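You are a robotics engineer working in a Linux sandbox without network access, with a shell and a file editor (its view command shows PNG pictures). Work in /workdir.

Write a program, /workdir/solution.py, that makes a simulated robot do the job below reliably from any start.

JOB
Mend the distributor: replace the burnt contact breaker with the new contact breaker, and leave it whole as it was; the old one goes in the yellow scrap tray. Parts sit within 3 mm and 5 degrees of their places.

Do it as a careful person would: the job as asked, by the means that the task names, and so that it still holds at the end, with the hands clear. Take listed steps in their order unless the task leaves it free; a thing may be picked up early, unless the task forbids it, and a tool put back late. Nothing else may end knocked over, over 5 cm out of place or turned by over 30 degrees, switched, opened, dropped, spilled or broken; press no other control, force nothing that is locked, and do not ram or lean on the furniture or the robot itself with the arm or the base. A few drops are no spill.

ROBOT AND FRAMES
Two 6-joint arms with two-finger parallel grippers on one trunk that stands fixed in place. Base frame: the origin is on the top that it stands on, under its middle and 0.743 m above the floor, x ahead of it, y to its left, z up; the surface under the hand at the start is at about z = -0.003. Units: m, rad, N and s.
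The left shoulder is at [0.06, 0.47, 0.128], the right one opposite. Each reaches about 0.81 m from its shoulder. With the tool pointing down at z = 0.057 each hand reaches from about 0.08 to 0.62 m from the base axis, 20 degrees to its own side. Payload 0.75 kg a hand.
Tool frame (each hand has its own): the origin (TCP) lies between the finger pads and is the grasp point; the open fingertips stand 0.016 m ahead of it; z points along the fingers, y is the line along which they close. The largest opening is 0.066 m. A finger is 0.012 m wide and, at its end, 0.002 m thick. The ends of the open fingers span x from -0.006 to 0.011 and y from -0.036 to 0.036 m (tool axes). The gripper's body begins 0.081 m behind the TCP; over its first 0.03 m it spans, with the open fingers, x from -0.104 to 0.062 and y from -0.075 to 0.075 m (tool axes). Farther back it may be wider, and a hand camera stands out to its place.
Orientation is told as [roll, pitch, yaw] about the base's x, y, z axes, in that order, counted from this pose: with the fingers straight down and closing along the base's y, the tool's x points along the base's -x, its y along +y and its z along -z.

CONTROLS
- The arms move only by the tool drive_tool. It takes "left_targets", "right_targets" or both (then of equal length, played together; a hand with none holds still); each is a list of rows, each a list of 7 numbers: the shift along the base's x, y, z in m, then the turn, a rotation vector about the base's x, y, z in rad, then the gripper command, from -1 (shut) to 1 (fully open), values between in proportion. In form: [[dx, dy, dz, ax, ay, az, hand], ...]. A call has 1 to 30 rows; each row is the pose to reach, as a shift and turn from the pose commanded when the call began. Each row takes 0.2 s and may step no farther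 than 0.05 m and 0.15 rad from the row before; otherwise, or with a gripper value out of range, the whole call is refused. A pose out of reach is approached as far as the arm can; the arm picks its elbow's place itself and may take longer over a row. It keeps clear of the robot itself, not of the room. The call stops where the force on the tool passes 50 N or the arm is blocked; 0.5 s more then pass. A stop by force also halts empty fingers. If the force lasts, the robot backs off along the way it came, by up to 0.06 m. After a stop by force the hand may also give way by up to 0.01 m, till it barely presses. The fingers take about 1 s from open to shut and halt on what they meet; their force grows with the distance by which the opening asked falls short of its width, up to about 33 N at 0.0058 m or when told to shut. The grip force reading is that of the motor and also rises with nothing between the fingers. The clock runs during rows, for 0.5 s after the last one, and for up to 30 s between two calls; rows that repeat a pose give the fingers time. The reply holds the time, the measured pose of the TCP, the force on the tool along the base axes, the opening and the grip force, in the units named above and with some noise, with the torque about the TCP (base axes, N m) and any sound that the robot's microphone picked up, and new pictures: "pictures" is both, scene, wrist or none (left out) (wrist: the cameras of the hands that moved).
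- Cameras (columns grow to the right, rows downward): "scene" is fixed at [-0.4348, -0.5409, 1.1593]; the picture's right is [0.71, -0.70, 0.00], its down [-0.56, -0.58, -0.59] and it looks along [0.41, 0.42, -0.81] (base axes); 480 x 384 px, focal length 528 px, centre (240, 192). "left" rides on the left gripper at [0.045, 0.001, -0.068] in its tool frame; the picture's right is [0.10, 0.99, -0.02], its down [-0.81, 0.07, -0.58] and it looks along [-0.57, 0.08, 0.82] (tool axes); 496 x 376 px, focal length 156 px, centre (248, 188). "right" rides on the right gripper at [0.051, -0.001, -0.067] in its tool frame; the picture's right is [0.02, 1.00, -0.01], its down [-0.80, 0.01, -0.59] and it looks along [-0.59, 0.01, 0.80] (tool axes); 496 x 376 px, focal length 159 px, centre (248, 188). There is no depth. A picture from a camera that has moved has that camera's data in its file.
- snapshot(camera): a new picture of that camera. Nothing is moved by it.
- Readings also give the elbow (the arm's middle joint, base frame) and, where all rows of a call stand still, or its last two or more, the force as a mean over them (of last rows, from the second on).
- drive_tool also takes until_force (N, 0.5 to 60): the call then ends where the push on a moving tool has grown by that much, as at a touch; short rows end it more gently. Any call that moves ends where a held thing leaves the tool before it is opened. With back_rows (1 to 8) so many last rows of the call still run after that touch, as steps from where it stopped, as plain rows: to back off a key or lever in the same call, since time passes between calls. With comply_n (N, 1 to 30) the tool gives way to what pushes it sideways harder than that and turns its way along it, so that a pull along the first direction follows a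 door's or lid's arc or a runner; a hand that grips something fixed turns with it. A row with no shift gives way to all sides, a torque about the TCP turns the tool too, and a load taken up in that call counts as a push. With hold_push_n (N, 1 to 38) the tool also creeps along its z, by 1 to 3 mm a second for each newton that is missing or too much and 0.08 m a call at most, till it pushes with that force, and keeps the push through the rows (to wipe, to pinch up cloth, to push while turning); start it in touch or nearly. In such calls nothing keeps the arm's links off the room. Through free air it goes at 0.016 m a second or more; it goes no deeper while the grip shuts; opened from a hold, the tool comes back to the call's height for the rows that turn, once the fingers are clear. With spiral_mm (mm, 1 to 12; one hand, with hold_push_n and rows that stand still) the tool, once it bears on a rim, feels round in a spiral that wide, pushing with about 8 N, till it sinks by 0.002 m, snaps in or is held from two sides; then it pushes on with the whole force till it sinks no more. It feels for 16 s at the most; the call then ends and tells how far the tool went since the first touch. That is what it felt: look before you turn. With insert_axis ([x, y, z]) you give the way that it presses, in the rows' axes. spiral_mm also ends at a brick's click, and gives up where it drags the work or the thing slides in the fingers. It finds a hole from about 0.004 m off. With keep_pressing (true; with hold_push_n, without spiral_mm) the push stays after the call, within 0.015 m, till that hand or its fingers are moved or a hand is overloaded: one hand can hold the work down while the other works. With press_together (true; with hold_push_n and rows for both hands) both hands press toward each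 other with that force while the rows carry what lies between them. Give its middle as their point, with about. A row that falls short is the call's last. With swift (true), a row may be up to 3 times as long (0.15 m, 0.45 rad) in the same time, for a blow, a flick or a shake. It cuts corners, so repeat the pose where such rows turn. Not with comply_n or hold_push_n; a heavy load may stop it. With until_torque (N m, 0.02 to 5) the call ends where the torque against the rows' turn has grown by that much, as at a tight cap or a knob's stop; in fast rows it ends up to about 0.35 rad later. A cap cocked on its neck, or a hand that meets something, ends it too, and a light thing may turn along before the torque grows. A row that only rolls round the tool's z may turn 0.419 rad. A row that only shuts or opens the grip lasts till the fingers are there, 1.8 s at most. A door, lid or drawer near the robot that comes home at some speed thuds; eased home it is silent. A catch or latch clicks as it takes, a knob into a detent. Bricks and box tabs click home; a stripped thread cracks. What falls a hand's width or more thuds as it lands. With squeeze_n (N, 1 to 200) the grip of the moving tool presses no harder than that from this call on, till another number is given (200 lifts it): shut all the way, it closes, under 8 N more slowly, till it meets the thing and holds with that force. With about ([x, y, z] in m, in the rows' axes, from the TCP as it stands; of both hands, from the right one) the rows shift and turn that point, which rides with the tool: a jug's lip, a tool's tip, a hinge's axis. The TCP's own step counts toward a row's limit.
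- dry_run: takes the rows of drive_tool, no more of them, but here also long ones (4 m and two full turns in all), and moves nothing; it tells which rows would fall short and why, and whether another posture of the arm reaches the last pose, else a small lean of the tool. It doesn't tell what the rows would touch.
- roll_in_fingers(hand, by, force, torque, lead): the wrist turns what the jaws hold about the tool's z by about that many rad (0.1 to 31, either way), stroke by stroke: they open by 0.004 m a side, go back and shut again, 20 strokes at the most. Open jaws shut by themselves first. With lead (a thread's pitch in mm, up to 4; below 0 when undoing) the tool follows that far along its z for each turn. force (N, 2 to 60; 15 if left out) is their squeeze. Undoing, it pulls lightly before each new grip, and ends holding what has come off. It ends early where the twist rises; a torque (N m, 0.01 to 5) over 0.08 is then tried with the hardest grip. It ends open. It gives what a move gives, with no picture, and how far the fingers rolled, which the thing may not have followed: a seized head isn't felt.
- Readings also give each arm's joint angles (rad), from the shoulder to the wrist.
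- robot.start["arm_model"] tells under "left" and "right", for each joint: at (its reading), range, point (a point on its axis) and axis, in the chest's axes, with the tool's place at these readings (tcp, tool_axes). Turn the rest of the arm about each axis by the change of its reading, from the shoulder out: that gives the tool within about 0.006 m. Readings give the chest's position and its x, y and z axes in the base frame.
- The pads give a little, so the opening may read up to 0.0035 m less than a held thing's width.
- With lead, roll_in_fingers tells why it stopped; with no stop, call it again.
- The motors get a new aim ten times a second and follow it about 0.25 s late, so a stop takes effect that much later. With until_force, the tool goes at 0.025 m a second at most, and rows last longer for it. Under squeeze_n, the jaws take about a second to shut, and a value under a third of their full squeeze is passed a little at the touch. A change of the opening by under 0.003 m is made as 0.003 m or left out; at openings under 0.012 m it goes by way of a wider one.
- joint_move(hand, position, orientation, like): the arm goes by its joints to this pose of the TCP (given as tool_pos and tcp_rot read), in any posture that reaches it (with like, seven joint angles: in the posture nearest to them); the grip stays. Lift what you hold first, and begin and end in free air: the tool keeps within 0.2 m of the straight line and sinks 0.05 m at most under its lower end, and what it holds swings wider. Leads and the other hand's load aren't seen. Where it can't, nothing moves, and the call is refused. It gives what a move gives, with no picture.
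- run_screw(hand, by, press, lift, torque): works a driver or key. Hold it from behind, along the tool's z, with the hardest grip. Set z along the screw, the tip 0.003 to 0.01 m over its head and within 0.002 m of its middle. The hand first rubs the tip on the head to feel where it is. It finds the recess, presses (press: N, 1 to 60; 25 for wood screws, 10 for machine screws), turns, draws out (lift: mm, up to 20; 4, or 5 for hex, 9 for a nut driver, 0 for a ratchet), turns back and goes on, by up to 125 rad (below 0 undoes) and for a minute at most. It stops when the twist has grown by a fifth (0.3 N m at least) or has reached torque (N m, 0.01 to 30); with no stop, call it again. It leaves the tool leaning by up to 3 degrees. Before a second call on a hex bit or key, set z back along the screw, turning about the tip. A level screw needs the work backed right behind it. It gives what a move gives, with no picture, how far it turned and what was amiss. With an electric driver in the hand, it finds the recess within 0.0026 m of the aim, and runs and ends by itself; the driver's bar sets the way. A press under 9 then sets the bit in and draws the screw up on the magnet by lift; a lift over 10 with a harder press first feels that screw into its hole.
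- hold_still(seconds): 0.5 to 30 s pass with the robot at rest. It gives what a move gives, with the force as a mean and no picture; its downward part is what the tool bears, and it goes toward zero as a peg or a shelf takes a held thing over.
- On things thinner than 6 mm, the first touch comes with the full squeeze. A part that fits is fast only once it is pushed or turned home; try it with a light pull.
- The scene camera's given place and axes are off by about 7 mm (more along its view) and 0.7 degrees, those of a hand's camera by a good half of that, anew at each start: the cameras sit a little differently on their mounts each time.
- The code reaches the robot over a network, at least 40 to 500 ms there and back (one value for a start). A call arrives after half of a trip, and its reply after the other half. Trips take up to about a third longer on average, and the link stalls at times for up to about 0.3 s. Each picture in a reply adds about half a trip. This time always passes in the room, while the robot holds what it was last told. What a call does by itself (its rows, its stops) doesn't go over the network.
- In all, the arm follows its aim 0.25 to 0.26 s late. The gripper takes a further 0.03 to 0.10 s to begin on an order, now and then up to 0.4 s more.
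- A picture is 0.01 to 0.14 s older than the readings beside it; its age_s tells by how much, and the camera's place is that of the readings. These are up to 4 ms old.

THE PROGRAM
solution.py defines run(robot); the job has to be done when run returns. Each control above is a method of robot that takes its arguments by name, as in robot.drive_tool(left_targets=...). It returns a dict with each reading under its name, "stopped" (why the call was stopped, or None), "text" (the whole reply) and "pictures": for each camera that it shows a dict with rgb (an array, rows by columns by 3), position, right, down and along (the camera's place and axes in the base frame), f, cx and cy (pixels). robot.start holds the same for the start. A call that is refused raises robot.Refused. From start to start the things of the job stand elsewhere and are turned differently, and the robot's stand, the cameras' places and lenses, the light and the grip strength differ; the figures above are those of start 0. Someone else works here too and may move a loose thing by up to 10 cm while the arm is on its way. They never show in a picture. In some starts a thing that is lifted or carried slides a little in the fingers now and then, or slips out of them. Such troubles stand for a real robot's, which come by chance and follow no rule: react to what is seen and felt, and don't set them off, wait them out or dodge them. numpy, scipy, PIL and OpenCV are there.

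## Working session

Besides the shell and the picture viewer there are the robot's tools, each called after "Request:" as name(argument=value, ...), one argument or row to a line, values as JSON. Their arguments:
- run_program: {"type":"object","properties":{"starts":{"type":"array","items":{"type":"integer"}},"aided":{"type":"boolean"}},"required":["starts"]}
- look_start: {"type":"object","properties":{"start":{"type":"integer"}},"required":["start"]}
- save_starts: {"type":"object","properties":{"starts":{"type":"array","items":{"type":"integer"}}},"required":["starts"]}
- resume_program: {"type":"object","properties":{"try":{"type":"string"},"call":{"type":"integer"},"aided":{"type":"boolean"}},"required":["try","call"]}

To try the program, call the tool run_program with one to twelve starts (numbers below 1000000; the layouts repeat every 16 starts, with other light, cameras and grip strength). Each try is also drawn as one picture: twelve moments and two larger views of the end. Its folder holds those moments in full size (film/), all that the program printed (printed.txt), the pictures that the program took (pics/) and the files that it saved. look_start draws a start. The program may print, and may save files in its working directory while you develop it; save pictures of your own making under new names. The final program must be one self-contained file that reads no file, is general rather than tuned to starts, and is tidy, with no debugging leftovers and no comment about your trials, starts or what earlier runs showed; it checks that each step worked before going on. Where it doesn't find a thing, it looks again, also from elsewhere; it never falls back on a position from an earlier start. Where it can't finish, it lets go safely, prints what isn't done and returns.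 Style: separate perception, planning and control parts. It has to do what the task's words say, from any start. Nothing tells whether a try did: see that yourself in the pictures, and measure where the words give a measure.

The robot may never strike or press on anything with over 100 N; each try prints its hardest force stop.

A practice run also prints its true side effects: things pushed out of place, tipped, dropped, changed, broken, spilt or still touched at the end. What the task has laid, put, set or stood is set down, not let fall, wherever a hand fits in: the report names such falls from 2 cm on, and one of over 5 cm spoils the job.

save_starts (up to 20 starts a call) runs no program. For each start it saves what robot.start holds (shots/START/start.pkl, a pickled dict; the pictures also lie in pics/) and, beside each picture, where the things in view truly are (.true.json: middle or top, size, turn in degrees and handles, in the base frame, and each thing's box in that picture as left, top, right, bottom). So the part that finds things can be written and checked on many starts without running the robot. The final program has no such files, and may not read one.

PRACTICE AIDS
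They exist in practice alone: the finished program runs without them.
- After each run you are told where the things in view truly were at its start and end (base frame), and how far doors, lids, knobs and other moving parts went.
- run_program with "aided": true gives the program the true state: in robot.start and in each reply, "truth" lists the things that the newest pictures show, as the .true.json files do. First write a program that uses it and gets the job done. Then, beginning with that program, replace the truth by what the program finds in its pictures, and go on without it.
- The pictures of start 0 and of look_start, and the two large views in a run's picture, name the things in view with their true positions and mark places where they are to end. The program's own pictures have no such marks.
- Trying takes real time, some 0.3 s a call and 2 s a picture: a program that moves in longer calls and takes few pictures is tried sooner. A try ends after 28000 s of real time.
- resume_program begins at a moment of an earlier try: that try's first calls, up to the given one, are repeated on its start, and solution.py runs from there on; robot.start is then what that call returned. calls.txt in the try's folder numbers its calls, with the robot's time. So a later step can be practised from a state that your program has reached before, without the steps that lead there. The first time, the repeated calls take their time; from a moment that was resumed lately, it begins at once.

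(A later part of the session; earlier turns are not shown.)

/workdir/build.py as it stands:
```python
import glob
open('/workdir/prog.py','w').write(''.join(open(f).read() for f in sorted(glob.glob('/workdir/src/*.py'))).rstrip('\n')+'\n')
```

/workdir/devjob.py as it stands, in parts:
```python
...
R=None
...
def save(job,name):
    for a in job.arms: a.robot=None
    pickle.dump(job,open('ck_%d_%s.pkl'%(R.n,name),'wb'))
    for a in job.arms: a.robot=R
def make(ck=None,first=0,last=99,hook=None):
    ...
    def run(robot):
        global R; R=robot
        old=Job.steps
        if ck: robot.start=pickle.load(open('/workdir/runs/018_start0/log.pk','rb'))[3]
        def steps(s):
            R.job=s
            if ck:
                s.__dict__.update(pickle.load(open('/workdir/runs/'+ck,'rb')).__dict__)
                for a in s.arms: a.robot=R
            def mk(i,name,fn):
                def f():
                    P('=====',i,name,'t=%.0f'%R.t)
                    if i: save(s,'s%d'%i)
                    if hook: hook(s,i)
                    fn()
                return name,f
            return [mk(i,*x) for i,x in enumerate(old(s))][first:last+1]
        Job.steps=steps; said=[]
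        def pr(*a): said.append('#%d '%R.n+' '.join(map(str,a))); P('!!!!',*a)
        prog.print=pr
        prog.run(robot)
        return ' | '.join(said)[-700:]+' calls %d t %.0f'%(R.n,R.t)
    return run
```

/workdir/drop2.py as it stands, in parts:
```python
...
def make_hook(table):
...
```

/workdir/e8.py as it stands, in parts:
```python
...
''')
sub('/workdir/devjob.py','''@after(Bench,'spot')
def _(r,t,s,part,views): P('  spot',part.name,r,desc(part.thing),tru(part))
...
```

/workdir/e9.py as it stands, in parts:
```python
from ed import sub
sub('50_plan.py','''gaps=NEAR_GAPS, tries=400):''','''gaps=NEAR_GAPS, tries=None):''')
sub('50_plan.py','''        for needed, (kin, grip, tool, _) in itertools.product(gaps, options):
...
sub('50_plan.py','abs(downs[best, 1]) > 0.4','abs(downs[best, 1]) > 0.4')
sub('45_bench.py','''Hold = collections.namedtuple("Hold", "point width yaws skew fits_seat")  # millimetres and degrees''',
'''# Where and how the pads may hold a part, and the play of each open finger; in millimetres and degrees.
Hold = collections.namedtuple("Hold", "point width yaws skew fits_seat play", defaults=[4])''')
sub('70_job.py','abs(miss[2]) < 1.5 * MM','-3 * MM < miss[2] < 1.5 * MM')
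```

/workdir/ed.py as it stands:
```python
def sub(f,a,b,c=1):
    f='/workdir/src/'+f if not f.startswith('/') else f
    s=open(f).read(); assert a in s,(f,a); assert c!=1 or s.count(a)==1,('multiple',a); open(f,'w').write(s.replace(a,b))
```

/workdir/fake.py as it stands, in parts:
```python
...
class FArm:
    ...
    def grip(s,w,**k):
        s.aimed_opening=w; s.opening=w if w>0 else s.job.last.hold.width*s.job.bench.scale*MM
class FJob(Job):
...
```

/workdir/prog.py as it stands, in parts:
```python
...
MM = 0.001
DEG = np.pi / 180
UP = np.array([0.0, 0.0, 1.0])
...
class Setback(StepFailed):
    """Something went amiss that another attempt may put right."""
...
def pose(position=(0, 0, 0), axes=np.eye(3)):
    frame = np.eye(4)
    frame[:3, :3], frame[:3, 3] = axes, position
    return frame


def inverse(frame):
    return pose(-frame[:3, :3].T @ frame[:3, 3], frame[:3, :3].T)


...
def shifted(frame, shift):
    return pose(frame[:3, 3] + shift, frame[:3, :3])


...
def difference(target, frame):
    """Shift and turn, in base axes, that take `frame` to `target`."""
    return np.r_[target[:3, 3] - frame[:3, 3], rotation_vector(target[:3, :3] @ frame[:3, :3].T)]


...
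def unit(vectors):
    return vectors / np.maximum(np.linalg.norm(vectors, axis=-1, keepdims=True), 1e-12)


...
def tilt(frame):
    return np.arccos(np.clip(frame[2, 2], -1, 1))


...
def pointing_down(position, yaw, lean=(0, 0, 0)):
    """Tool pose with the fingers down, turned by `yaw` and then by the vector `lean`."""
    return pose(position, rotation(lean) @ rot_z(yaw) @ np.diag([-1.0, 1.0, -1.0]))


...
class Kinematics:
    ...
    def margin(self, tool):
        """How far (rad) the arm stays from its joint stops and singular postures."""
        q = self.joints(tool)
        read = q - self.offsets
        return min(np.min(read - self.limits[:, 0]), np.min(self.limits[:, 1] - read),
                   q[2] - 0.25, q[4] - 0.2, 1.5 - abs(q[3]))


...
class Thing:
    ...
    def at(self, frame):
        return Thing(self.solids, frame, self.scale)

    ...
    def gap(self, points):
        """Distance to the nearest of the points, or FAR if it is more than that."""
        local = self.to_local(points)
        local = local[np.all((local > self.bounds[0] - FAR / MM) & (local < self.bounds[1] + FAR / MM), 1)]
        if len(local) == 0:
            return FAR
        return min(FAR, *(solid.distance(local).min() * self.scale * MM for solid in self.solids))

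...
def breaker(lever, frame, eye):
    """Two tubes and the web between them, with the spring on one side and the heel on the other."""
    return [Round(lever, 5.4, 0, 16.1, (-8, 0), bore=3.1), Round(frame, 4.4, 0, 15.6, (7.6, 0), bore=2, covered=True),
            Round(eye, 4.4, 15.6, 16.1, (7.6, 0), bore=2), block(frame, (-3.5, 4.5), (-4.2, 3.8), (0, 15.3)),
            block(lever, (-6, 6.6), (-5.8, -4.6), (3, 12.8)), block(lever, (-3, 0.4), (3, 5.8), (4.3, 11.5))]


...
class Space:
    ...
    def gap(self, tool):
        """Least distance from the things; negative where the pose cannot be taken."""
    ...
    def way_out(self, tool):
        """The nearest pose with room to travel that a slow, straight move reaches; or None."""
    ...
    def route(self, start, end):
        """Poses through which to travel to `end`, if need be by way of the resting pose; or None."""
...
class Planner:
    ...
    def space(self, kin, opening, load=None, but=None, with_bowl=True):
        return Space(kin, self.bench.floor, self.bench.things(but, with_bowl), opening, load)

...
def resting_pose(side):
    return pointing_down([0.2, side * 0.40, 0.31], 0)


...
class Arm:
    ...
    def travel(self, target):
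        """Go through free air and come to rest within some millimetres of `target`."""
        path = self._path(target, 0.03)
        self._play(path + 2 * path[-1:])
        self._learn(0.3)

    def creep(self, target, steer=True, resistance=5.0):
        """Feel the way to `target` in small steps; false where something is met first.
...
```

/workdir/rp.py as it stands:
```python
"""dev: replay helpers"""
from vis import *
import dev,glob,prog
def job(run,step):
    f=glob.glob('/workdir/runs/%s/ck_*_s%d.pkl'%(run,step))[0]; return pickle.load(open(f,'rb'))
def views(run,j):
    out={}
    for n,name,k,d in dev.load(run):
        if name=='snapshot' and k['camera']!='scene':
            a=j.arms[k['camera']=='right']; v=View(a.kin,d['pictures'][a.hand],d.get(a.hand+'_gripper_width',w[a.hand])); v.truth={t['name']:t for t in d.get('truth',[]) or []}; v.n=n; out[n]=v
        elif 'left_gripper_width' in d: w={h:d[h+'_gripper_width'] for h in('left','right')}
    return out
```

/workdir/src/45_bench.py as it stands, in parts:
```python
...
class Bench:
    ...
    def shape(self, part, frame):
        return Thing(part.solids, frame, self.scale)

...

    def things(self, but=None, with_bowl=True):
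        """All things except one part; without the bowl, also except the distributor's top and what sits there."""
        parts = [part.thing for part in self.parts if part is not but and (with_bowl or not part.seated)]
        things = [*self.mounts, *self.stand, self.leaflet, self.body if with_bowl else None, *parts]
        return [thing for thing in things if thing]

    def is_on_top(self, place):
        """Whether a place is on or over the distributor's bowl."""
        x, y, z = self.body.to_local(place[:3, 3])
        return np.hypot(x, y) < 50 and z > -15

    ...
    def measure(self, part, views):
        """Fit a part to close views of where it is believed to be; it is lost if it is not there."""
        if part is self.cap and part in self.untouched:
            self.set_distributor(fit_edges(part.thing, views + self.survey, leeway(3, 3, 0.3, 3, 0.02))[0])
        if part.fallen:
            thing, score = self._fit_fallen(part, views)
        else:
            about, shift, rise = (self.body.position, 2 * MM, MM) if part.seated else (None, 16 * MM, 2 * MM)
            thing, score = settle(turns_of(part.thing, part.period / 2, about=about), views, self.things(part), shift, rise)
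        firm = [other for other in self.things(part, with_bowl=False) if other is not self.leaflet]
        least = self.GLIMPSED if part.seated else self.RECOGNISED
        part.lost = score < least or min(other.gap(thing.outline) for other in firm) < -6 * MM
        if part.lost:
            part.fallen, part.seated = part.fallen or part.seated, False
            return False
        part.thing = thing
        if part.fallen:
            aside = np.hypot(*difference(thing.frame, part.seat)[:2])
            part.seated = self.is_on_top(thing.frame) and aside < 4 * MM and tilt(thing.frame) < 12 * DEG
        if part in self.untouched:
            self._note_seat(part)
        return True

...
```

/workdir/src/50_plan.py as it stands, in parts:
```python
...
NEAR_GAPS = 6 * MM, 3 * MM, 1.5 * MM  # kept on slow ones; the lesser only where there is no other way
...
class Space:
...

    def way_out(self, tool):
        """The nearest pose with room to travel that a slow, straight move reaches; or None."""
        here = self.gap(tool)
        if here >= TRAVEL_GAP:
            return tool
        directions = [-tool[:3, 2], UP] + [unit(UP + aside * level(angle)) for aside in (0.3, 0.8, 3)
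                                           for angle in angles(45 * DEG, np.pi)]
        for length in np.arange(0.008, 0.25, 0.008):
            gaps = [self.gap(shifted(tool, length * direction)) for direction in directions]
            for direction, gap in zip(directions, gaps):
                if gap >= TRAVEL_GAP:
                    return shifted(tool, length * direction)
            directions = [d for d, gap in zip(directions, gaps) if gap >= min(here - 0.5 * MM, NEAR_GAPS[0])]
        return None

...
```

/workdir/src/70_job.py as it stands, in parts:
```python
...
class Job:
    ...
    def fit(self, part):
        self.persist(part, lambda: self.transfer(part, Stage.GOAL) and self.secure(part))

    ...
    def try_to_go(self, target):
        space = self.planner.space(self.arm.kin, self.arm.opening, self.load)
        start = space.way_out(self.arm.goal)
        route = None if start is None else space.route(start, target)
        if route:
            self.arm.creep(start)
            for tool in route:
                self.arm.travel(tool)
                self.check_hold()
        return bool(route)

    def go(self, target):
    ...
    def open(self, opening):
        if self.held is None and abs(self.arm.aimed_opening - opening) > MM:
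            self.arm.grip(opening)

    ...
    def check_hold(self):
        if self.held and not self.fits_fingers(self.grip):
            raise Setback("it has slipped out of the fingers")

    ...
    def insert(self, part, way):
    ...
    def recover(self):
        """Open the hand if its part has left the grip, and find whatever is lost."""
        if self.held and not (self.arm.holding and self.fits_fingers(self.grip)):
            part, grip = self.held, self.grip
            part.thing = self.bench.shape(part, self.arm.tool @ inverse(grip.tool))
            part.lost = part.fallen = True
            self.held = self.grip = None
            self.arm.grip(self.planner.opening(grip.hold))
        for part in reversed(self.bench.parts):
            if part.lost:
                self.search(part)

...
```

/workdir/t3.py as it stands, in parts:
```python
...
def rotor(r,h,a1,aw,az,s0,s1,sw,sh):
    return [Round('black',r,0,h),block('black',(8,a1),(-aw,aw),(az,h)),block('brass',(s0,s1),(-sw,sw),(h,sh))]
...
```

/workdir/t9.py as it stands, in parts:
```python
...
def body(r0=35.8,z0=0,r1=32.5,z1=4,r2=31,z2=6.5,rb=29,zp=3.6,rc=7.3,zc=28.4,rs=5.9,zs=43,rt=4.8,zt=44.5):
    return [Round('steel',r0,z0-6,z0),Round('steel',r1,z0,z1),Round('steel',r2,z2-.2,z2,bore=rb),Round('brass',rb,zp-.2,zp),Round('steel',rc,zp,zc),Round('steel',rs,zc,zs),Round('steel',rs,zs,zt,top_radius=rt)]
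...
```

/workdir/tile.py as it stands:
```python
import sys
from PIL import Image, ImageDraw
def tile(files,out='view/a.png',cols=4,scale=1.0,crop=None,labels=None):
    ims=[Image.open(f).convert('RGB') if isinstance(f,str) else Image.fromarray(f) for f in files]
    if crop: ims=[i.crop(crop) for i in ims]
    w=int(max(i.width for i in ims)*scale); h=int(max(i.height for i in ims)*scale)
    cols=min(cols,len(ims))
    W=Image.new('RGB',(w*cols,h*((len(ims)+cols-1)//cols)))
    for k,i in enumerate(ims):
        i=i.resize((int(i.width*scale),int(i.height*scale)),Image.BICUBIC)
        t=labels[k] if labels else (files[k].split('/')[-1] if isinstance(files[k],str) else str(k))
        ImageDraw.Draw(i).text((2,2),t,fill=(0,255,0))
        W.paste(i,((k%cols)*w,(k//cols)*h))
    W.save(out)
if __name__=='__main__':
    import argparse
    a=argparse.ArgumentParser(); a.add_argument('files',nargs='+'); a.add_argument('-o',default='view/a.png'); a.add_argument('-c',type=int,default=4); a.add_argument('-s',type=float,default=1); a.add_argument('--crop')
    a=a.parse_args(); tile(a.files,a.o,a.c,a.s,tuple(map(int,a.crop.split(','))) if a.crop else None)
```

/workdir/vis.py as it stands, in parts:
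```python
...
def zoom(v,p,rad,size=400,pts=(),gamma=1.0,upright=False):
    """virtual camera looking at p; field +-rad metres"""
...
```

```bash
cd /workdir && cat ed.py && cat fake.py && cat src/10_model.py && sed -n 1,140p src/00_head.py
```

```text
def sub(f,a,b,c=1):
    f='/workdir/src/'+f if not f.startswith('/') else f
    s=open(f).read(); assert a in s,(f,a); assert c!=1 or s.count(a)==1,('multiple',a); open(f,'w').write(s.replace(a,b))
"""offline dry run of planning: no pictures, ideal arm"""
from vis import *
import time,sys,prog,traceback
class FArm:
    def __init__(s,a):
        s.kin=a.kin; s.hand=a.hand; s.side=a.side; s.goal=resting_pose(a.side); s.opening=s.aimed_opening=FULL_OPENING; s.clicked=s.holding=True; s.dist=0; s.slow=0; s.n=0
    tool=property(lambda s:s.goal); meant=property(lambda s:s.kin.joints(s.goal))
    def travel(s,T): assert s.kin.margin(T)>0; s.dist+=np.linalg.norm(difference(T,s.goal)[:3]); s.goal=T; s.n+=1
    def move(s,T,p): s.travel(T)
    def creep(s,T,steer=True,resistance=5):
        d=difference(T,s.goal)[:3]; s.slow+=np.linalg.norm(d)
        if s.kin.margin(T)<0: print('    !! creep out of reach',T[:3,3],s.kin.margin(T))
        s.goal=T
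        if s.job.held and d[2]<0 and sys._getframe(1).f_code.co_name in('put','set_down','insert') and s.job.way is not None and T[2,3]<s.job.way.end[2,3]-.001: s.goal=s.job.way.end; return False
        return True
    def line_up(s,way,p,t): s.creep(way.gate)
    def relax(s): pass
    def press(s,f): s.clicked=True
    def look(s,load=None): return None
    def grip(s,w,**k):
        s.aimed_opening=w; s.opening=w if w>0 else s.job.last.hold.width*s.job.bench.scale*MM
class FJob(Job):
    way=None
    def __init__(s,arms,bench):
        s.arms=[FArm(a) for a in arms]
        for a in s.arms: a.job=s
        s.arm=s.held=s.grip=None; s.bench=bench; s.planner=Planner(bench,[a.kin for a in arms])
        bench.measure=lambda *a:True; bench.seems_gone=lambda *a:False; bench.has_moved=lambda *a:False
    def check_grip(s): return 0
    def sits_right(s,p): s.look_round(p); return True
    def look_round(s,p,*a):
        v=super().look_round(p,*a)
        if len(v)<3 and not a: print('    !! views',len(v))
        return v
    def reach_round(s,part,grip,way):
        s.last=grip; s.way=None
        s.log.append('%s[%s w%.0f l%.0f r%.0f h%.0f]'%(part.name[:3],s.arm.hand[0],grip.hold.width,slant(way.end)/DEG,s.arm.kin.joints(way.end)[5]/DEG,np.linalg.norm(difference(way.hover,way.entry)[:3])/MM)); super().reach_round(part,grip,way)
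    def choose_way(s,o):
        r=super().choose_way(o); w=s.way=r[1]; x='>%d(%.0f,%.0f l%.0f r%.0f h%.0f) '%(r[0],*(w.end[:2,3]/MM),slant(w.end)/DEG,s.arm.kin.joints(w.end)[5]/DEG,np.linalg.norm(difference(w.hover,w.entry)[:3])/MM); s.log+=[x]*(x!=s.log[-1]); return r
def benches():
    import os
    if not os.path.exists('benches.pkl'):
        B={}
        for n,arms,k in surveys():
            for v in k['V']: v.kin.lens=(v.focal,v.centre,v.size); v.locate()
            b=Bench(k['V'],k['cloud']); B[n]=(arms,b.cap.thing.frame,b.scale,b.leaflet,b.tray.thing,b.breaker.thing.frame,b.mounts[0].frame); print(n,b.mounts[0].position/MM,desc(b.cap.thing))
        a,cf,s_,leaf,tr,bf,mf=B[32]; dl=pose([.273,.213,-.009],rot_z(0))@inverse(pose([.314-.005,.116,-.004]))
        B[44]=(a,pose([.083,.066,.082],rot_z(-87*DEG)),1.04,leaf.at(dl@leaf.frame),Thing(tray(126,89),pose([.077,-.185,-.009],rot_z(-117*DEG))),pose([.142,.019,-.009],rot_z(-73*DEG)),pose())
        pickle.dump(B,open('benches.pkl','wb'))
    for n,(arms,cf,s,leaf,tr,bf,mf) in pickle.load(open('benches.pkl','rb')).items():
        b=Bench.__new__(Bench); prog.find_seated_cap=lambda v:Thing(CAP,cf,s); prog.find_leaflet=lambda *a:leaf; prog.find_tray=lambda *a:tr; prog.find_mast=lambda *a:mf
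        b.spot_tray=lambda v:setattr(b.tray,'thing',tr); b.spot_breaker=lambda v:setattr(b.breaker,'thing',b.shape(b.breaker,bf)); b.__init__([],None); yield n,arms,b
if __name__=='__main__':
  for n,arms,b in benches():
    if len(sys.argv)>1 and str(n) not in sys.argv[1:]: continue
    j=FJob(arms,b); j.log=[]; t=time.time()
    try:
        for name,st in j.steps()[1:]: st()
        j.let_go()
    except StepFailed as e: j.log.append('FAILED %s: %s'%(name,e))
    print(n,'%.0fs'%(time.time()-t),'fast %.1f m in %d, slow %.2f'%tuple(sum(getattr(a,k) for a in j.arms) for k in('dist','n','slow')),''.join(j.log),flush=True)
# ======================================================================================
# Robot model
# ======================================================================================

class Kinematics:
    """One arm: waist, shoulder, elbow and a spherical wrist, with its calibration."""

    def __init__(self, start, hand):
        model = start["arm_model"][hand]
        real = [i for i, axis in enumerate(model["axis"]) if np.any(axis)]
        chest = UP * start["chest position"][2]
        points = np.array(model["point"])[real] + chest
        tool = pose(np.array(model["tcp"]) + chest, np.array(model["tool_axes"]).T)
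        self.shoulder = points[1]
        self.lengths = np.linalg.norm(np.diff([*points[[1, 2, 4]], tool[:3, 3]], axis=0), axis=1)
        joints = self.joints(tool)
        sense = np.sign(np.sum(self.jacobian(joints)[3:].T * np.array(model["axis"])[real], 1))
        room = (np.array(model["range"]) - np.array(model["at"])[:, None])[real]
        self.limits = np.sort(joints[:, None] + sense[:, None] * room, axis=1)
        picture = start["pictures"][hand]
        self.nominal_mount = inverse(read_tool(start, hand)) @ read_camera(picture)
        self.lens = picture["f"], np.array([picture["cx"], picture["cy"]]) - 0.5, np.array(picture["rgb"].shape[1::-1])
        self.errors = np.zeros(12)  # six encoder offsets, then the camera's shift and turn

    def chain(self, q):
        """Elbow, wrist centre, tool pose and joint axes."""
        waist = rot_z(q[0])
        forearm = waist @ rot_y(q[1] + q[2]) @ rot_z(q[3])
        tool = forearm @ rot_y(q[4]) @ rot_z(q[5])
        elbow = self.shoulder + self.lengths[0] * (waist @ rot_y(q[1]))[:, 2]
        wrist = elbow + self.lengths[1] * forearm[:, 2]
        axes = np.array([UP, waist[:, 1], waist[:, 1], forearm[:, 2], forearm[:, 1], tool[:, 2]])
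        return elbow, wrist, pose(wrist + self.lengths[2] * tool[:, 2], tool), axes

    def tool(self, q):
        return self.chain(q)[2]

    def jacobian(self, q):
        elbow, wrist, tool, axes = self.chain(q)
        pivots = np.array([self.shoulder, self.shoulder, elbow, wrist, wrist, wrist])
        return np.vstack([np.cross(axes, tool[:3, 3] - pivots).T, axes.T])

    def joints(self, tool):
        """Joint angles for a tool pose; the elbow is straight where it is too far away."""
        upper, fore, hand = self.lengths
        reach = tool[:3, 3] - hand * tool[:3, 2] - self.shoulder
        waist = np.arctan2(reach[1], reach[0])
        elbow = np.arccos(np.clip((reach @ reach - upper ** 2 - fore ** 2) / (2 * upper * fore), -1, 1))
        shoulder = (np.arctan2(np.hypot(*reach[:2]), reach[2])
                    - np.arctan2(fore * np.sin(elbow), upper + fore * np.cos(elbow)))
        w = (rot_z(waist) @ rot_y(shoulder + elbow)).T @ tool[:3, :3]
        return np.array([waist, shoulder, elbow, np.arctan2(w[1, 2], w[0, 2]),
                         np.arccos(np.clip(w[2, 2], -1, 1)), np.arctan2(w[2, 1], -w[2, 0])])

    @property
    def offsets(self):
        return self.errors[:6]

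    def camera(self, read_joints, errors=None):
        """True pose of the hand's camera at these joint readings."""
        errors = self.errors if errors is None else errors
        return self.tool(read_joints + errors[:6]) @ displaced(self.nominal_mount, errors[6:])

    def margin(self, tool):
        """How far (rad) the arm stays from its joint stops and singular postures."""
        q = self.joints(tool)
        read = q - self.offsets
        return min(np.min(read - self.limits[:, 0]), np.min(self.limits[:, 1] - read),
                   q[2] - 0.25, q[4] - 0.2, 1.5 - abs(q[3]))


def read_tool(reply, hand):
    axes = Rotation.from_euler("xyz", reply[hand + "_tcp_rot"]).as_matrix()
    return pose(reply[hand + "_tool_pos"], axes @ np.diag([-1.0, 1.0, -1.0]))


def read_camera(picture):
    axes = np.array([picture["right"], picture["down"], picture["along"]]).T
    return pose(picture["position"], Rotation.from_matrix(axes).as_matrix())


"""Replace the contact breaker of an ignition distributor.

The arms first calibrate themselves from their own pictures.  Cap, rotor arm and dust
shield are then taken off and parked, the burnt breaker is laid in the scrap tray, the
new one is set on its pins, and shield, rotor and cap go back on.

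Parts of this file: geometry, robot model, perception, planning, control, job.
"""
import collections
import dataclasses
import enum
import functools
import itertools

import cv2
import numpy as np
from scipy import ndimage
from scipy.linalg import block_diag
from scipy.spatial import ConvexHull
from scipy.spatial.transform import Rotation

MM = 0.001
DEG = np.pi / 180
UP = np.array([0.0, 0.0, 1.0])


class StepFailed(Exception):
    """A step of the job did not work out."""


class Setback(StepFailed):
    """Something went amiss that another attempt may put right."""


# ======================================================================================
# Geometry: poses are 4 x 4 matrices
# ======================================================================================

def rotation(vector):
    return Rotation.from_rotvec(vector).as_matrix()


def rotation_vector(matrix):
    return Rotation.from_matrix(matrix).as_rotvec()


def rot_y(angle):
    c, s = np.cos(angle), np.sin(angle)
    return np.array([[c, 0, s], [0, 1, 0], [-s, 0, c]])


def rot_z(angle):
    c, s = np.cos(angle), np.sin(angle)
    return np.array([[c, -s, 0], [s, c, 0], [0, 0, 1]])


def pose(position=(0, 0, 0), axes=np.eye(3)):
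    frame = np.eye(4)
    frame[:3, :3], frame[:3, 3] = axes, position
    return frame


def inverse(frame):
    return pose(-frame[:3, :3].T @ frame[:3, 3], frame[:3, :3].T)


def apply(frame, points):
    return np.asarray(points, float) @ frame[:3, :3].T + frame[:3, 3]


def shifted(frame, shift):
    return pose(frame[:3, 3] + shift, frame[:3, :3])


def at_height(frame, height):
    return shifted(frame, UP * (height - frame[2, 3]))


def difference(target, frame):
    """Shift and turn, in base axes, that take `frame` to `target`."""
    return np.r_[target[:3, 3] - frame[:3, 3], rotation_vector(target[:3, :3] @ frame[:3, :3].T)]


def distance(target, frame):
    return np.linalg.norm(target[:3, 3] - frame[:3, 3])


def direction(target, frame):
    return unit(target[:3, 3] - frame[:3, 3])


def displaced(frame, step):
    return pose(frame[:3, 3] + step[:3], rotation(step[3:6]) @ frame[:3, :3])


def wrap(angle, period=2 * np.pi):
    return (angle + period / 2) % period - period / 2


def unit(vectors):
    return vectors / np.maximum(np.linalg.norm(vectors, axis=-1, keepdims=True), 1e-12)


def heading(frame):
    """Turn of a frame about the vertical, read from its y axis."""
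    return np.arctan2(-frame[0, 1], frame[1, 1])


def tilt(frame):
    return np.arccos(np.clip(frame[2, 2], -1, 1))


def slant(tool):
    """Angle by which a tool is off pointing straight down."""
    return np.pi - tilt(tool)


def resting_on(side):
    """A pose in which this direction of the frame's own points down."""
    up = -unit(np.asarray(side, float))
    across = unit(np.cross(up, [1, 0, 0] if abs(up[0]) < 0.9 else UP))
    return pose(axes=np.array([np.cross(across, up), across, up]))


def pointing_down(position, yaw, lean=(0, 0, 0)):
    """Tool pose with the fingers down, turned by `yaw` and then by the vector `lean`."""
    return pose(position, rotation(lean) @ rot_z(yaw) @ np.diag([-1.0, 1.0, -1.0]))


def level(angle):
    """The horizontal direction at this angle from the x axis."""
    return np.array([np.cos(angle), np.sin(angle), 0])


def cross_matrices(v):
    zero = np.zeros(len(v))
    return np.stack([zero, -v[:, 2], v[:, 1], v[:, 2], zero, -v[:, 0],
                     -v[:, 1], v[:, 0], zero], 1).reshape(-1, 3, 3)
```

```bash
cd /workdir && cat > e60.py <<'EOF'
from ed import sub
sub('45_bench.py','''        if part.fallen:
            aside = np.hypot(*difference(thing.frame, part.seat)[:2])
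            part.seated = self.is_on_top(thing.frame) and aside < 4 * MM and tilt(thing.frame) < 12 * DEG
''','''        if part.fallen:
            aside = np.hypot(*difference(thing.frame, part.seat)[:2])
            part.seated = self.is_on_top(thing.frame) and aside < 4 * MM and tilt(thing.frame) < 12 * DEG
            if abs(thing.frame[2, 2]) < 0.7 and not self.is_on_top(thing.frame):
                part.flanks = [*part.flanks, -thing.frame[2, :3]]
''')
sub('45_bench.py','''    def things(self, but=None''','''    def dropped(self, part, place):
        """The part as it would lie after a straight fall from a place."""
        thing = self.shape(part, place)
        ground = part.seat[2, 3] if self.is_on_top(place) else self.floor
        return thing.at(shifted(place, (ground - thing.lowest) * UP))

    def things(self, but=None''')
sub('70_job.py','''            part.thing = self.bench.shape(part, self.arm.tool @ inverse(grip.tool))
            part.lost''','''            part.thing = self.bench.dropped(part, self.arm.tool @ inverse(grip.tool))
            part.lost''')
EOF
python e60.py && python build.py && cat > t60.py <<'EOF'
from rp import *
from fake import FJob
j0=job('029_start16',7); b=j0.bench
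j=FJob(j0.arms,b); j.log=[]
ax=unit(np.array([np.cos(-7*DEG),np.sin(-7*DEG),0])); R=np.c_[UP,np.cross(ax,UP),ax]
b.rotor.thing=b.shape(b.rotor,pose([.1656,.1817,.0065],R)); print(b.rotor.thing.centre/MM)
b.rotor.flanks=[*b.rotor.flanks,-R[2]]
t=time.time()
try: j.fit(b.rotor)
except StepFailed as e: print(e)
print(''.join(j.log),time.time()-t)
j0=job('029_start18',5); b=j0.bench; kin=j0.arms[1].kin
T=pointing_down([.1255,.0805,.1392],19*DEG)
P=shifted(b.breaker.seat,UP*.0252)
for th in(b.shape(b.breaker,P),b.dropped(b.breaker,P),None):
    b.breaker.thing=th
    sp=j0.planner.space(kin,.036); w=sp.way_out(T); print(sp.gap(T),kin.margin(T),None if w is None else w[:3,3], w is not None and bool(sp.route(w,resting_pose(-1))))
EOF
python t60.py
```

```text
[175.39 180.50  12.20]Traceback (most recent call last):
  File "/workdir/t60.py", line 8, in <module>
    t=time.time()
      ^^^^
NameError: name 'time' is not defined. Did you mean: 'tile'? Or did you forget to import 'time'?
```

```bash
cd /workdir && sed -i '1i import time' t60.py && python t60.py
```

```text
[175.39 180.50  12.20]
rot[l w22 l0 r118 h16]>2(74,193 l0 r-57 h0) rot[l w22 l40 r43 h16]>1(71,195 l50 r-155 h0) rot[l w22 l0 r48 h0]>0(109,62 l0 r-9 h0)  8.6618332862854
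0.0042933729384890835 0.16014772954430945 None False
0.007707370110896623 0.16014772954430945 [0.12 0.07 0.15] True
0.007707370110896623 0.16014772954430945 [0.12 0.07 0.15] True
```

```bash
cd /workdir && grep -H "creep . -> False" runs/02[6-9]_*/out.txt | grep -v -- "-1.00\] miss\|-0.99\] miss" | cut -c1-220; echo; grep -h "!!!!" runs/02[6-8]_*/out.txt | cut -c1-150; echo; grep -h "sits_right" runs/02[7-9]_*/out.txt | cut -c1-120 | awk '{$1="";print}' | sort
```

```text
#737 !!!! The distributor is mended.
#384 !!!! Stopped: no hand gets at the new breaker. Not done: fit the new breaker, put the dust shield back, put the rotor arm back, put the cap back,
#730 !!!! The distributor is mended.
#777 !!!! The distributor is mended.
#787 !!!! The distributor is mended.
#170 !!!! rotor arm: the grip has given way; trying again
#841 !!!! The distributor is mended.
#729 !!!! The distributor is mended.
#830 !!!! The distributor is mended.

 sits_right cap True [ 0.20 -0.11 -0.07] [-0.15 -0.12 -0.17] TRUE [83.00 66.00 82.00] yaw -86.0 tilt 0
 sits_right cap True [ 0.23 -0.16 0.35] [ 0.03 -0.13 0.29] TRUE [143.00 56.00 96.00] yaw -90.0 tilt 0
 sits_right cap True [ 0.39 0.05 -0.11] [-0.07 -0.34 0.11] TRUE [130.00 79.00 86.00] yaw -90.0 tilt 0
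 sits_right cap True [ 0.48 -0.10 -0.50] [-0.12 -0.30 -0.12] TRUE [120.00 -28.00 92.00] yaw -89.0 tilt 0
 sits_right cap True [-0.00 -0.05 0.11] [0.06 0.00 0.48] TRUE [123.00 40.00 85.00] yaw -91.0 tilt 0
 sits_right cap True [-0.07 0.22 -0.16] [0.43 0.02 0.20] TRUE [96.00 56.00 88.00] yaw -90.0 tilt 0
 sits_right cap True [-0.15 -0.17 -0.11] [-0.21 -0.01 -0.16] TRUE [100.00 64.00 89.00] yaw -85.0 tilt 0
 sits_right dust shield True [ 0.22 -0.11 0.10] [0.88 0.29 0.00] TRUE [101.00 64.00 93.00] yaw -85.0 tilt 0
 sits_right dust shield True [ 0.37 -0.35 0.01] [-0.01 -0.20 0.00] TRUE [121.00 -28.00 96.00] yaw -89.0 tilt 0
 sits_right dust shield True [-0.02 -0.81 -0.11] [-0.44 0.84 0.00] TRUE [114.00 64.00 88.00] yaw -70.0 tilt 0
 sits_right dust shield True [-0.06 -0.37 0.09] [-0.18 0.12 -0.00] TRUE [83.00 65.00 86.00] yaw -87.0 tilt 0
 sits_right dust shield True [-0.16 0.06 -0.08] [0.22 0.22 0.00] TRUE [95.00 56.00 92.00] yaw -86.0 tilt 0
 sits_right dust shield True [-0.19 -0.37 0.17] [-0.02 0.24 0.00] TRUE [142.00 55.00 100.00] yaw -89.0 tilt 0
 sits_right dust shield True [-0.26 -0.33 -0.05] [-0.01 0.53 0.00] TRUE [123.00 40.00 89.00] yaw -91.0 tilt 0
 sits_right dust shield True [-0.32 -0.14 -0.28] [ 0.03 -0.16 -0.00] TRUE [130.00 79.00 90.00] yaw -87.0 tilt 0
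 sits_right new breaker True [ 0.09 -0.38 -1.20] [-1.14 0.03 -0.32] TRUE [115.00 79.00 90.00] yaw -90.0 tilt 0
 sits_right new breaker True [ 0.10 -0.37 -0.72] [ 0.05 -0.86 0.76] TRUE [86.00 63.00 93.00] yaw -85.0 tilt 0
 sits_right new breaker True [ 0.12 -1.85 -1.57] [-0.81 -1.18 -0.75] TRUE [100.00 64.00 88.00] yaw -90.0 tilt 0
 sits_right new breaker True [ 0.19 -0.15 -0.42] [-0.52 -0.75 -0.33] TRUE [105.00 -28.00 96.00] yaw -90.0 tilt 0
 sits_right new breaker True [-0.05 -0.43 -1.31] [-0.24 -0.79 -1.31] TRUE [80.00 56.00 92.00] yaw -91.0 tilt 0
 sits_right new breaker True [-0.08 0.60 -0.74] [-0.12 -0.54 0.27] TRUE [69.00 65.00 86.00] yaw -87.0 tilt 0
 sits_right new breaker True [-0.14 -0.56 -0.41] [-1.18 -0.15 -1.33] TRUE [127.00 56.00 100.00] yaw -91.0 tilt 0
 sits_right new breaker True [-0.16 0.07 -0.05] [0.09 0.23 2.04] TRUE [109.00 40.00 89.00] yaw -89.0 tilt 0
 sits_right rotor arm True [-0.11 -0.46 -0.27] [-1.75 0.68 0.16] TRUE [ 84.00 60.00 112.00] yaw -86.0 tilt 0
 sits_right rotor arm True [-0.14 -0.50 -0.04] [-1.19 0.67 -0.34] TRUE [123.00 35.00 115.00] yaw -91.0 tilt 0
 sits_right rotor arm True [-0.19 -0.43 -0.38] [-1.62 0.34 -0.17] TRUE [130.00 73.00 117.00] yaw -90.0 tilt 0
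 sits_right rotor arm True [-0.31 -0.19 -0.06] [-0.81 1.48 0.41] TRUE [ 96.00 51.00 119.00] yaw -90.0 tilt 0
 sits_right rotor arm True [-0.32 -0.05 0.02] [-1.11 0.26 -1.05] TRUE [101.00 59.00 119.00] yaw -85.0 tilt 0
 sits_right rotor arm True [-0.37 -0.23 -0.46] [-0.89 1.57 1.17] TRUE [121.00 -34.00 123.00] yaw -87.0 tilt 0
 sits_right rotor arm True [-0.56 -0.01 0.79] [-1.25 0.98 -1.26] TRUE [130.00 74.00 118.00] yaw -90.0 tilt 0
 sits_right rotor arm True [-0.58 -0.58 -0.24] [-1.48 1.89 -1.19] TRUE [142.00 50.00 128.00] yaw -91.0 tilt 0
```

```bash
cd /workdir && cat vis.py | head -50 && grep -n "measure dust" runs/027_start7/out.txt runs/027_start8/out.txt runs/028_start15/out.txt | cut -c1-200; grep -n "TRUE" runs/027_start7/out.txt | awk -F'[#]' '{split($2,a," "); if ((a[1]>200 && a[1]<280)||(a[1]>470&&a[1]<560)) print}' | cut -c1-220
```

```text
from prog import *
import pickle
View.size=np.array([496,376]); View.load=None
from tile import tile
np.set_printoptions(precision=2,suppress=True,floatmode='fixed',linewidth=200)
def circle(r,z,c=(0,0),n=60,a0=0,a1=2*np.pi):
    a=np.linspace(a0,a1,n); return np.c_[c[0]+r*np.cos(a),c[1]+r*np.sin(a),np.full(n,z)]
def zoom(v,p,rad,size=400,pts=(),gamma=1.0,upright=False):
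    """virtual camera looking at p; field +-rad metres"""
    p=np.array(p,float); z=unit(p-v.eye); x=unit(np.cross(z,UP)) if upright else unit(np.cross(v.camera[:3,1],z)); y=np.cross(z,x); D=np.linalg.norm(p-v.eye)
    g=(np.arange(size)-(size-1)/2)/(size/2)*rad
    W=p+g[None,:,None]*x+g[:,None,None]*y; uv=v.project(W).astype(np.float32)
    im=cv2.remap(v.rgb,uv[...,0],uv[...,1],cv2.INTER_CUBIC)
    if gamma!=1: im=(255*(im/255)**gamma).astype(np.uint8)
    cols=[(0,255,0),(0,255,255),(255,0,255),(255,255,0)]
    for k,P in enumerate(pts):
        if len(P)==0: continue
        d=np.atleast_2d(P)-v.eye; s=D/(d@z)
        for a,b in zip((d@x)*s,(d@y)*s):
            cv2.circle(im,(int(16*(a/rad*size/2+(size-1)/2)),int(16*(b/rad*size/2+(size-1)/2))),8,cols[k%4],-1,cv2.LINE_AA,4)
    return im
def fit_dims(build,dims,free,items,reaches=(2,1.5,1,1,1,1),sig=1.5):
    """items: list of dict(frame,scale,views,others,spread); fits shared dims and poses"""
    import prog
    dims=dict(dims); d0=dict(dims); nf=len(free)
    for reach in reaches:
        n=nf+7*len(items); H=np.zeros((n,n)); g=np.zeros(n); F=E=0
        H[:nf,:nf]=np.eye(nf)/sig**2; g[:nf]=[(d0[k]-dims[k])/sig**2 for k in free]
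        S=build(**dims); SD=[build(**{**dims,k:dims[k]+1e-6}) for k in free]
        for i,it in enumerate(items):
            th=Thing(S,it['frame'],it['scale']); idx=np.r_[np.arange(nf),nf+7*i+np.arange(7)]
            H[idx[nf:],idx[nf:]]+=np.maximum(it['spread'],1e-7)**-2.
            for v in it['views']:
                eye=th.to_local(v.eye); sm=np.vstack([s.edges(eye) for s in S]); P=th.to_world(sm[:,:3]); D=sm[:,3:]@th.frame[:3,:3].T
                ok=v.contains(P)
                for o in (th,*it.get('others',()),*(v.hand if it.get('fing',1) else [])): ok&=o.entries(v.eye,P).min(0)>1
                if not ok.any(): continue
                px,nr,ln=edge_normals(v,P[ok],D[ok]); off,tr=nearest_edges(v,px,nr,reach); bs=edge_sensitivity(v,P[ok],nr); lv=P[ok]-th.position
                cols=[]
                for s2 in SD:
                    m=np.vstack([s.edges(eye) for s in s2])
                    cols.append(np.sum((th.to_world(m[:,:3])-P)[ok]*bs,1)/1e-6 if len(m)==len(sm) else np.zeros(ok.sum()))
                J=np.c_[np.array(cols).T.reshape(ok.sum(),nf),bs,np.cross(lv,bs),np.sum(lv*bs,1)]; W=J.T*tr*ln/reach**2
                H[np.ix_(idx,idx)]+=W@J; g[idx]+=W@off; F+=tr@ln; E+=ln.sum()
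        st=np.linalg.solve(H,g)
        for j,k in enumerate(free): dims[k]+=st[j]
        for i,it in enumerate(items):
            s=st[nf+7*i:nf+7*i+7]; it['frame']=displaced(it['frame'],s); it['scale']*=np.exp(s[6])
    print('found %.2f'%(F/E),{k:round(float(dims[k]),2) for k in dims})
    return dims
runs/027_start7/out.txt:84:#208   measure dust shield True [96.69 55.62 92.44] yaw -91.4 tilt 0.3 TRUE [96.00 56.00 92.00] yaw -90.0 tilt 0
runs/027_start7/out.txt:224:#460   measure dust shield True [ 53.16 267.54  -4.99] yaw -90.0 tilt 0.0 TRUE [ 49.00 267.00  -6.00] yaw -89.0 tilt 0
runs/027_start7/out.txt:260:#526   measure dust shield True [96.62 55.64 92.37] yaw -91.4 tilt 0.3 TRUE [95.00 56.00 92.00] yaw -86.0 tilt 0
runs/027_start8/out.txt:87:#224   measure dust shield True [129.29  78.69  90.17] yaw -89.6 tilt 0.1 TRUE [130.00  79.00  90.00] yaw -90.0 tilt 0
runs/027_start8/out.txt:218:#455   measure dust shield True [ 49.54 279.43  -8.89] yaw -120.0 tilt 0.0 TRUE [ 50.00 279.00  -9.00] yaw -120.0 tilt 0
runs/027_start8/out.txt:254:#524   measure dust shield True [128.89  78.58  89.91] yaw -89.6 tilt 0.3 TRUE [130.00  79.00  90.00] yaw -87.0 tilt 0
runs/028_start15/out.txt:87:#215   measure dust shield True [102.05  63.50  94.31] yaw -83.6 tilt 0.3 TRUE [100.00  64.00  93.00] yaw -85.0 tilt 0
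runs/028_start15/out.txt:226:#463   measure dust shield True [ 32.57 257.40  -0.85] yaw -90.0 tilt 0.0 TRUE [ 34.00 259.00  -2.00] yaw -91.0 tilt 0
runs/028_start15/out.txt:265:#539   measure dust shield True [102.34  63.19  94.38] yaw -83.6 tilt 0.4 TRUE [101.00  64.00  93.00] yaw -85.0 tilt 0
84:#208   measure dust shield True [96.69 55.62 92.44] yaw -91.4 tilt 0.3 TRUE [96.00 56.00 92.00] yaw -90.0 tilt 0
85:#208   has_moved cap False TRUE [155.00 275.00  -6.00] yaw -59.0 tilt 0
86:#208   has_moved rotor arm False TRUE [164.00 178.00  -6.00] yaw -59.0 tilt 0
87:#208   has_moved scrap tray False TRUE [ 131.00 -111.00   -6.00] yaw -3.0 tilt 0
92:#212   has_moved dust shield False TRUE [96.00 56.00 92.00] yaw -90.0 tilt 0
94:#219   has_moved dust shield False TRUE [96.00 56.00 92.00] yaw -90.0 tilt 0
99:#242   in hand: moved [0.29 0.37 0.35] [-0.04  0.07 -0.00] score 2.38 [ 97.62  55.34 135.96] yaw -91.3 tilt 0.4 TRUE [ 96.00  56.00 136.00] yaw -90.0 tilt 0 w 58.7
103:#245   in hand: moved [ 0.05  0.01 -0.05] [-0.01 -0.09 -0.00] score 2.76 [ 56.42 271.26  14.68] yaw -90.0 tilt 0.2 TRUE [ 52.00 271.00  14.00] yaw -89.0 tilt 0 w 58.7
119:#274   measure burnt breaker True [81.34 55.66 93.20] yaw -91.4 tilt 0.3 TRUE [80.00 57.00 92.00] yaw -90.0 tilt 0
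120:#274   has_moved cap False TRUE [155.00 275.00  -6.00] yaw -59.0 tilt 0
121:#274   has_moved dust shield False TRUE [ 49.00 267.00  -6.00] yaw -89.0 tilt 0
122:#274   has_moved new breaker False TRUE [171.00 110.00  -6.00] yaw -116.0 tilt 0
123:#274   has_moved scrap tray False TRUE [ 131.00 -111.00   -6.00] yaw -3.0 tilt 0
237:#484   in hand: moved [0.13 0.37 0.42] [-0.03 -0.15  0.00] score 2.84 [ 51.99 267.00  12.07] yaw -89.7 tilt 0.5 TRUE [ 48.00 267.00  12.00] yaw -89.0 tilt 0 w 58.7
241:#487   in hand: moved [-0.01  0.05  1.45] [-0.02 -0.00 -0.00] score 2.34 [ 98.09  54.41 136.68] yaw -91.5 tilt 0.3 TRUE [ 97.00  55.00 137.00] yaw -88.0 tilt 0 w 58.4
244:#498   in hand: moved [0.04 0.05 0.08] [-0.09  0.00  0.00] score 2.37 [ 96.70  55.59 101.37] yaw -91.4 tilt 0.4 TRUE [ 95.00  56.00 101.00] yaw -87.0 tilt 0 w 58.4
260:#526   measure dust shield True [96.62 55.64 92.37] yaw -91.4 tilt 0.3 TRUE [95.00 56.00 92.00] yaw -86.0 tilt 0
261:#526   sits_right dust shield True [-0.16  0.06 -0.08] [0.22 0.22 0.00] TRUE [95.00 56.00 92.00] yaw -86.0 tilt 0
271:#535   measure rotor arm True [163.99 181.58  -5.37] yaw -59.7 tilt 0.0 TRUE [164.00 178.00  -6.00] yaw -59.0 tilt 0
272:#535   has_moved cap False TRUE [155.00 275.00  -6.00] yaw -59.0 tilt 0
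273:#535   has_moved scrap tray False TRUE [ 131.00 -111.00   -6.00] yaw -3.0 tilt 0
277:#538   has_moved rotor arm False TRUE [164.00 178.00  -6.00] yaw -59.0 tilt 0
279:#543   has_moved rotor arm False TRUE [164.00 178.00  -6.00] yaw -59.0 tilt 0
```

```bash
cd /workdir && cat > t61.py <<'EOF'
from rp import *
ims=[]
for run,ns in(('027_start7',(208,460,526)),('029_start16',(549,1210))):
    j=job(run,7); V=views(run,j)
    for n in ns:
        vs=[V[k] for k in sorted(V) if k<=n][-3:]+[V[k] for k in sorted(V) if k>n][1:2]
        for v in vs:
            c=np.array(vs[0].truth['dust shield']['centre'])+(j.bench.body.position-np.array(list(V.values())[0].truth.get('distributor cap',{'centre':j.bench.body.position})['centre']))*[1,1,0]
            ims.append(zoom(v,c,.04,300))
tile(ims,'view/a.png',4)
EOF
python t61.py
```

```text
(no output)
```

View /workdir/view/a.png

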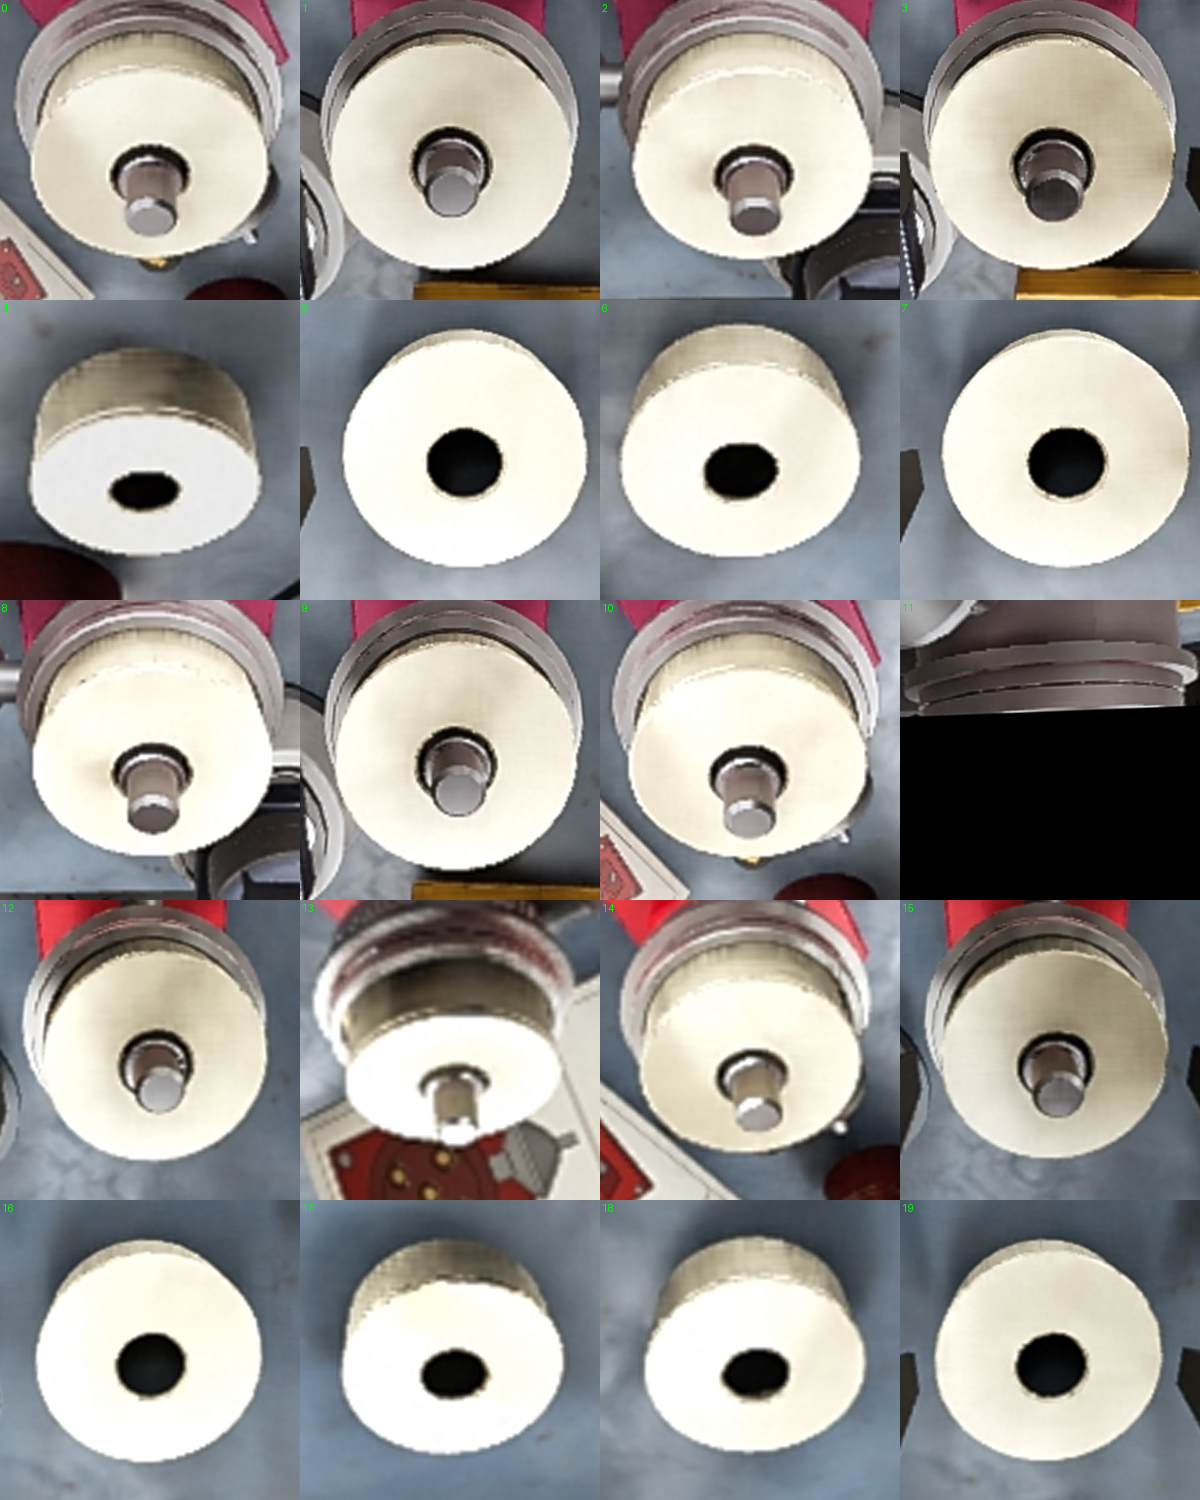

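```bash
cd /workdir && cat > e61.py <<'EOF'
from ed import sub
sub('50_plan.py','''    def way_out(self, tool):
        """The nearest pose with room to travel that a slow, straight move reaches; or None."""''','''    def way_out(self, tool, needed=NEAR_GAPS[0]):
        """The nearest pose with room to travel that a slow, straight move reaches; or None."""''')
sub('50_plan.py','min(here - 0.5 * MM, NEAR_GAPS[0])]','min(here - 0.5 * MM, needed)]')
sub('70_job.py','''        start = space.way_out(self.arm.goal)
        route = None if start is None else space.route(start, target)
        if route:
            self.arm.creep(start)
            for tool in route:
                self.arm.travel(tool)
                self.check_hold()
        return bool(route)
''','''        for needed in (NEAR_GAPS[0], MM, -3 * MM):
            if (start := space.way_out(self.arm.goal, needed)) is not None:
                break
        else:
            return False
        route = space.route(start, target)
        if route and not self.arm.creep(start, resistance=8):
            raise Setback("the hand met something on its way")
        for tool in route or ():
            self.arm.travel(tool)
            self.check_hold()
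        return bool(route)
''')
EOF
python e61.py && python build.py && python t60.py && python - <<'EOF'
import re
s=open('/workdir/devjob.py').read()
s=s.replace("        prog.run(robot)\n","        prog.run(robot)\n        save(R.job,'s99')\n")
open('/workdir/devjob.py','w').write(s)
EOF
cat > solution.py <<'EOF'
import sys; sys.path.insert(0,'/workdir')
import devjob,drop2
T={19:[(i,'entry') for i in range(5,9)],
   21:[(7,'lift'),(8,'lift'),(8,'entry'),(2,'mid'),(3,'mid')],
   23:[(1,'mid'),(4,'mid'),(6,'entry'),(7,'entry')],
   25:[(5,'mid'),(6,'mid'),(7,'mid'),(8,'mid')]}
run=devjob.make(hook=drop2.make_hook(T))
EOF
```

```text
[175.39 180.50  12.20]
rot[l w22 l0 r118 h16]>2(74,193 l0 r-57 h0) rot[l w22 l40 r43 h16]>1(71,195 l50 r-155 h0) rot[l w22 l0 r48 h0]>0(109,62 l0 r-9 h0)  9.064478635787964
0.0042933729384890835 0.16014772954430945 None False
0.007707370110896623 0.16014772954430945 [0.12 0.07 0.15] True
0.007707370110896623 0.16014772954430945 [0.12 0.07 0.15] True
```

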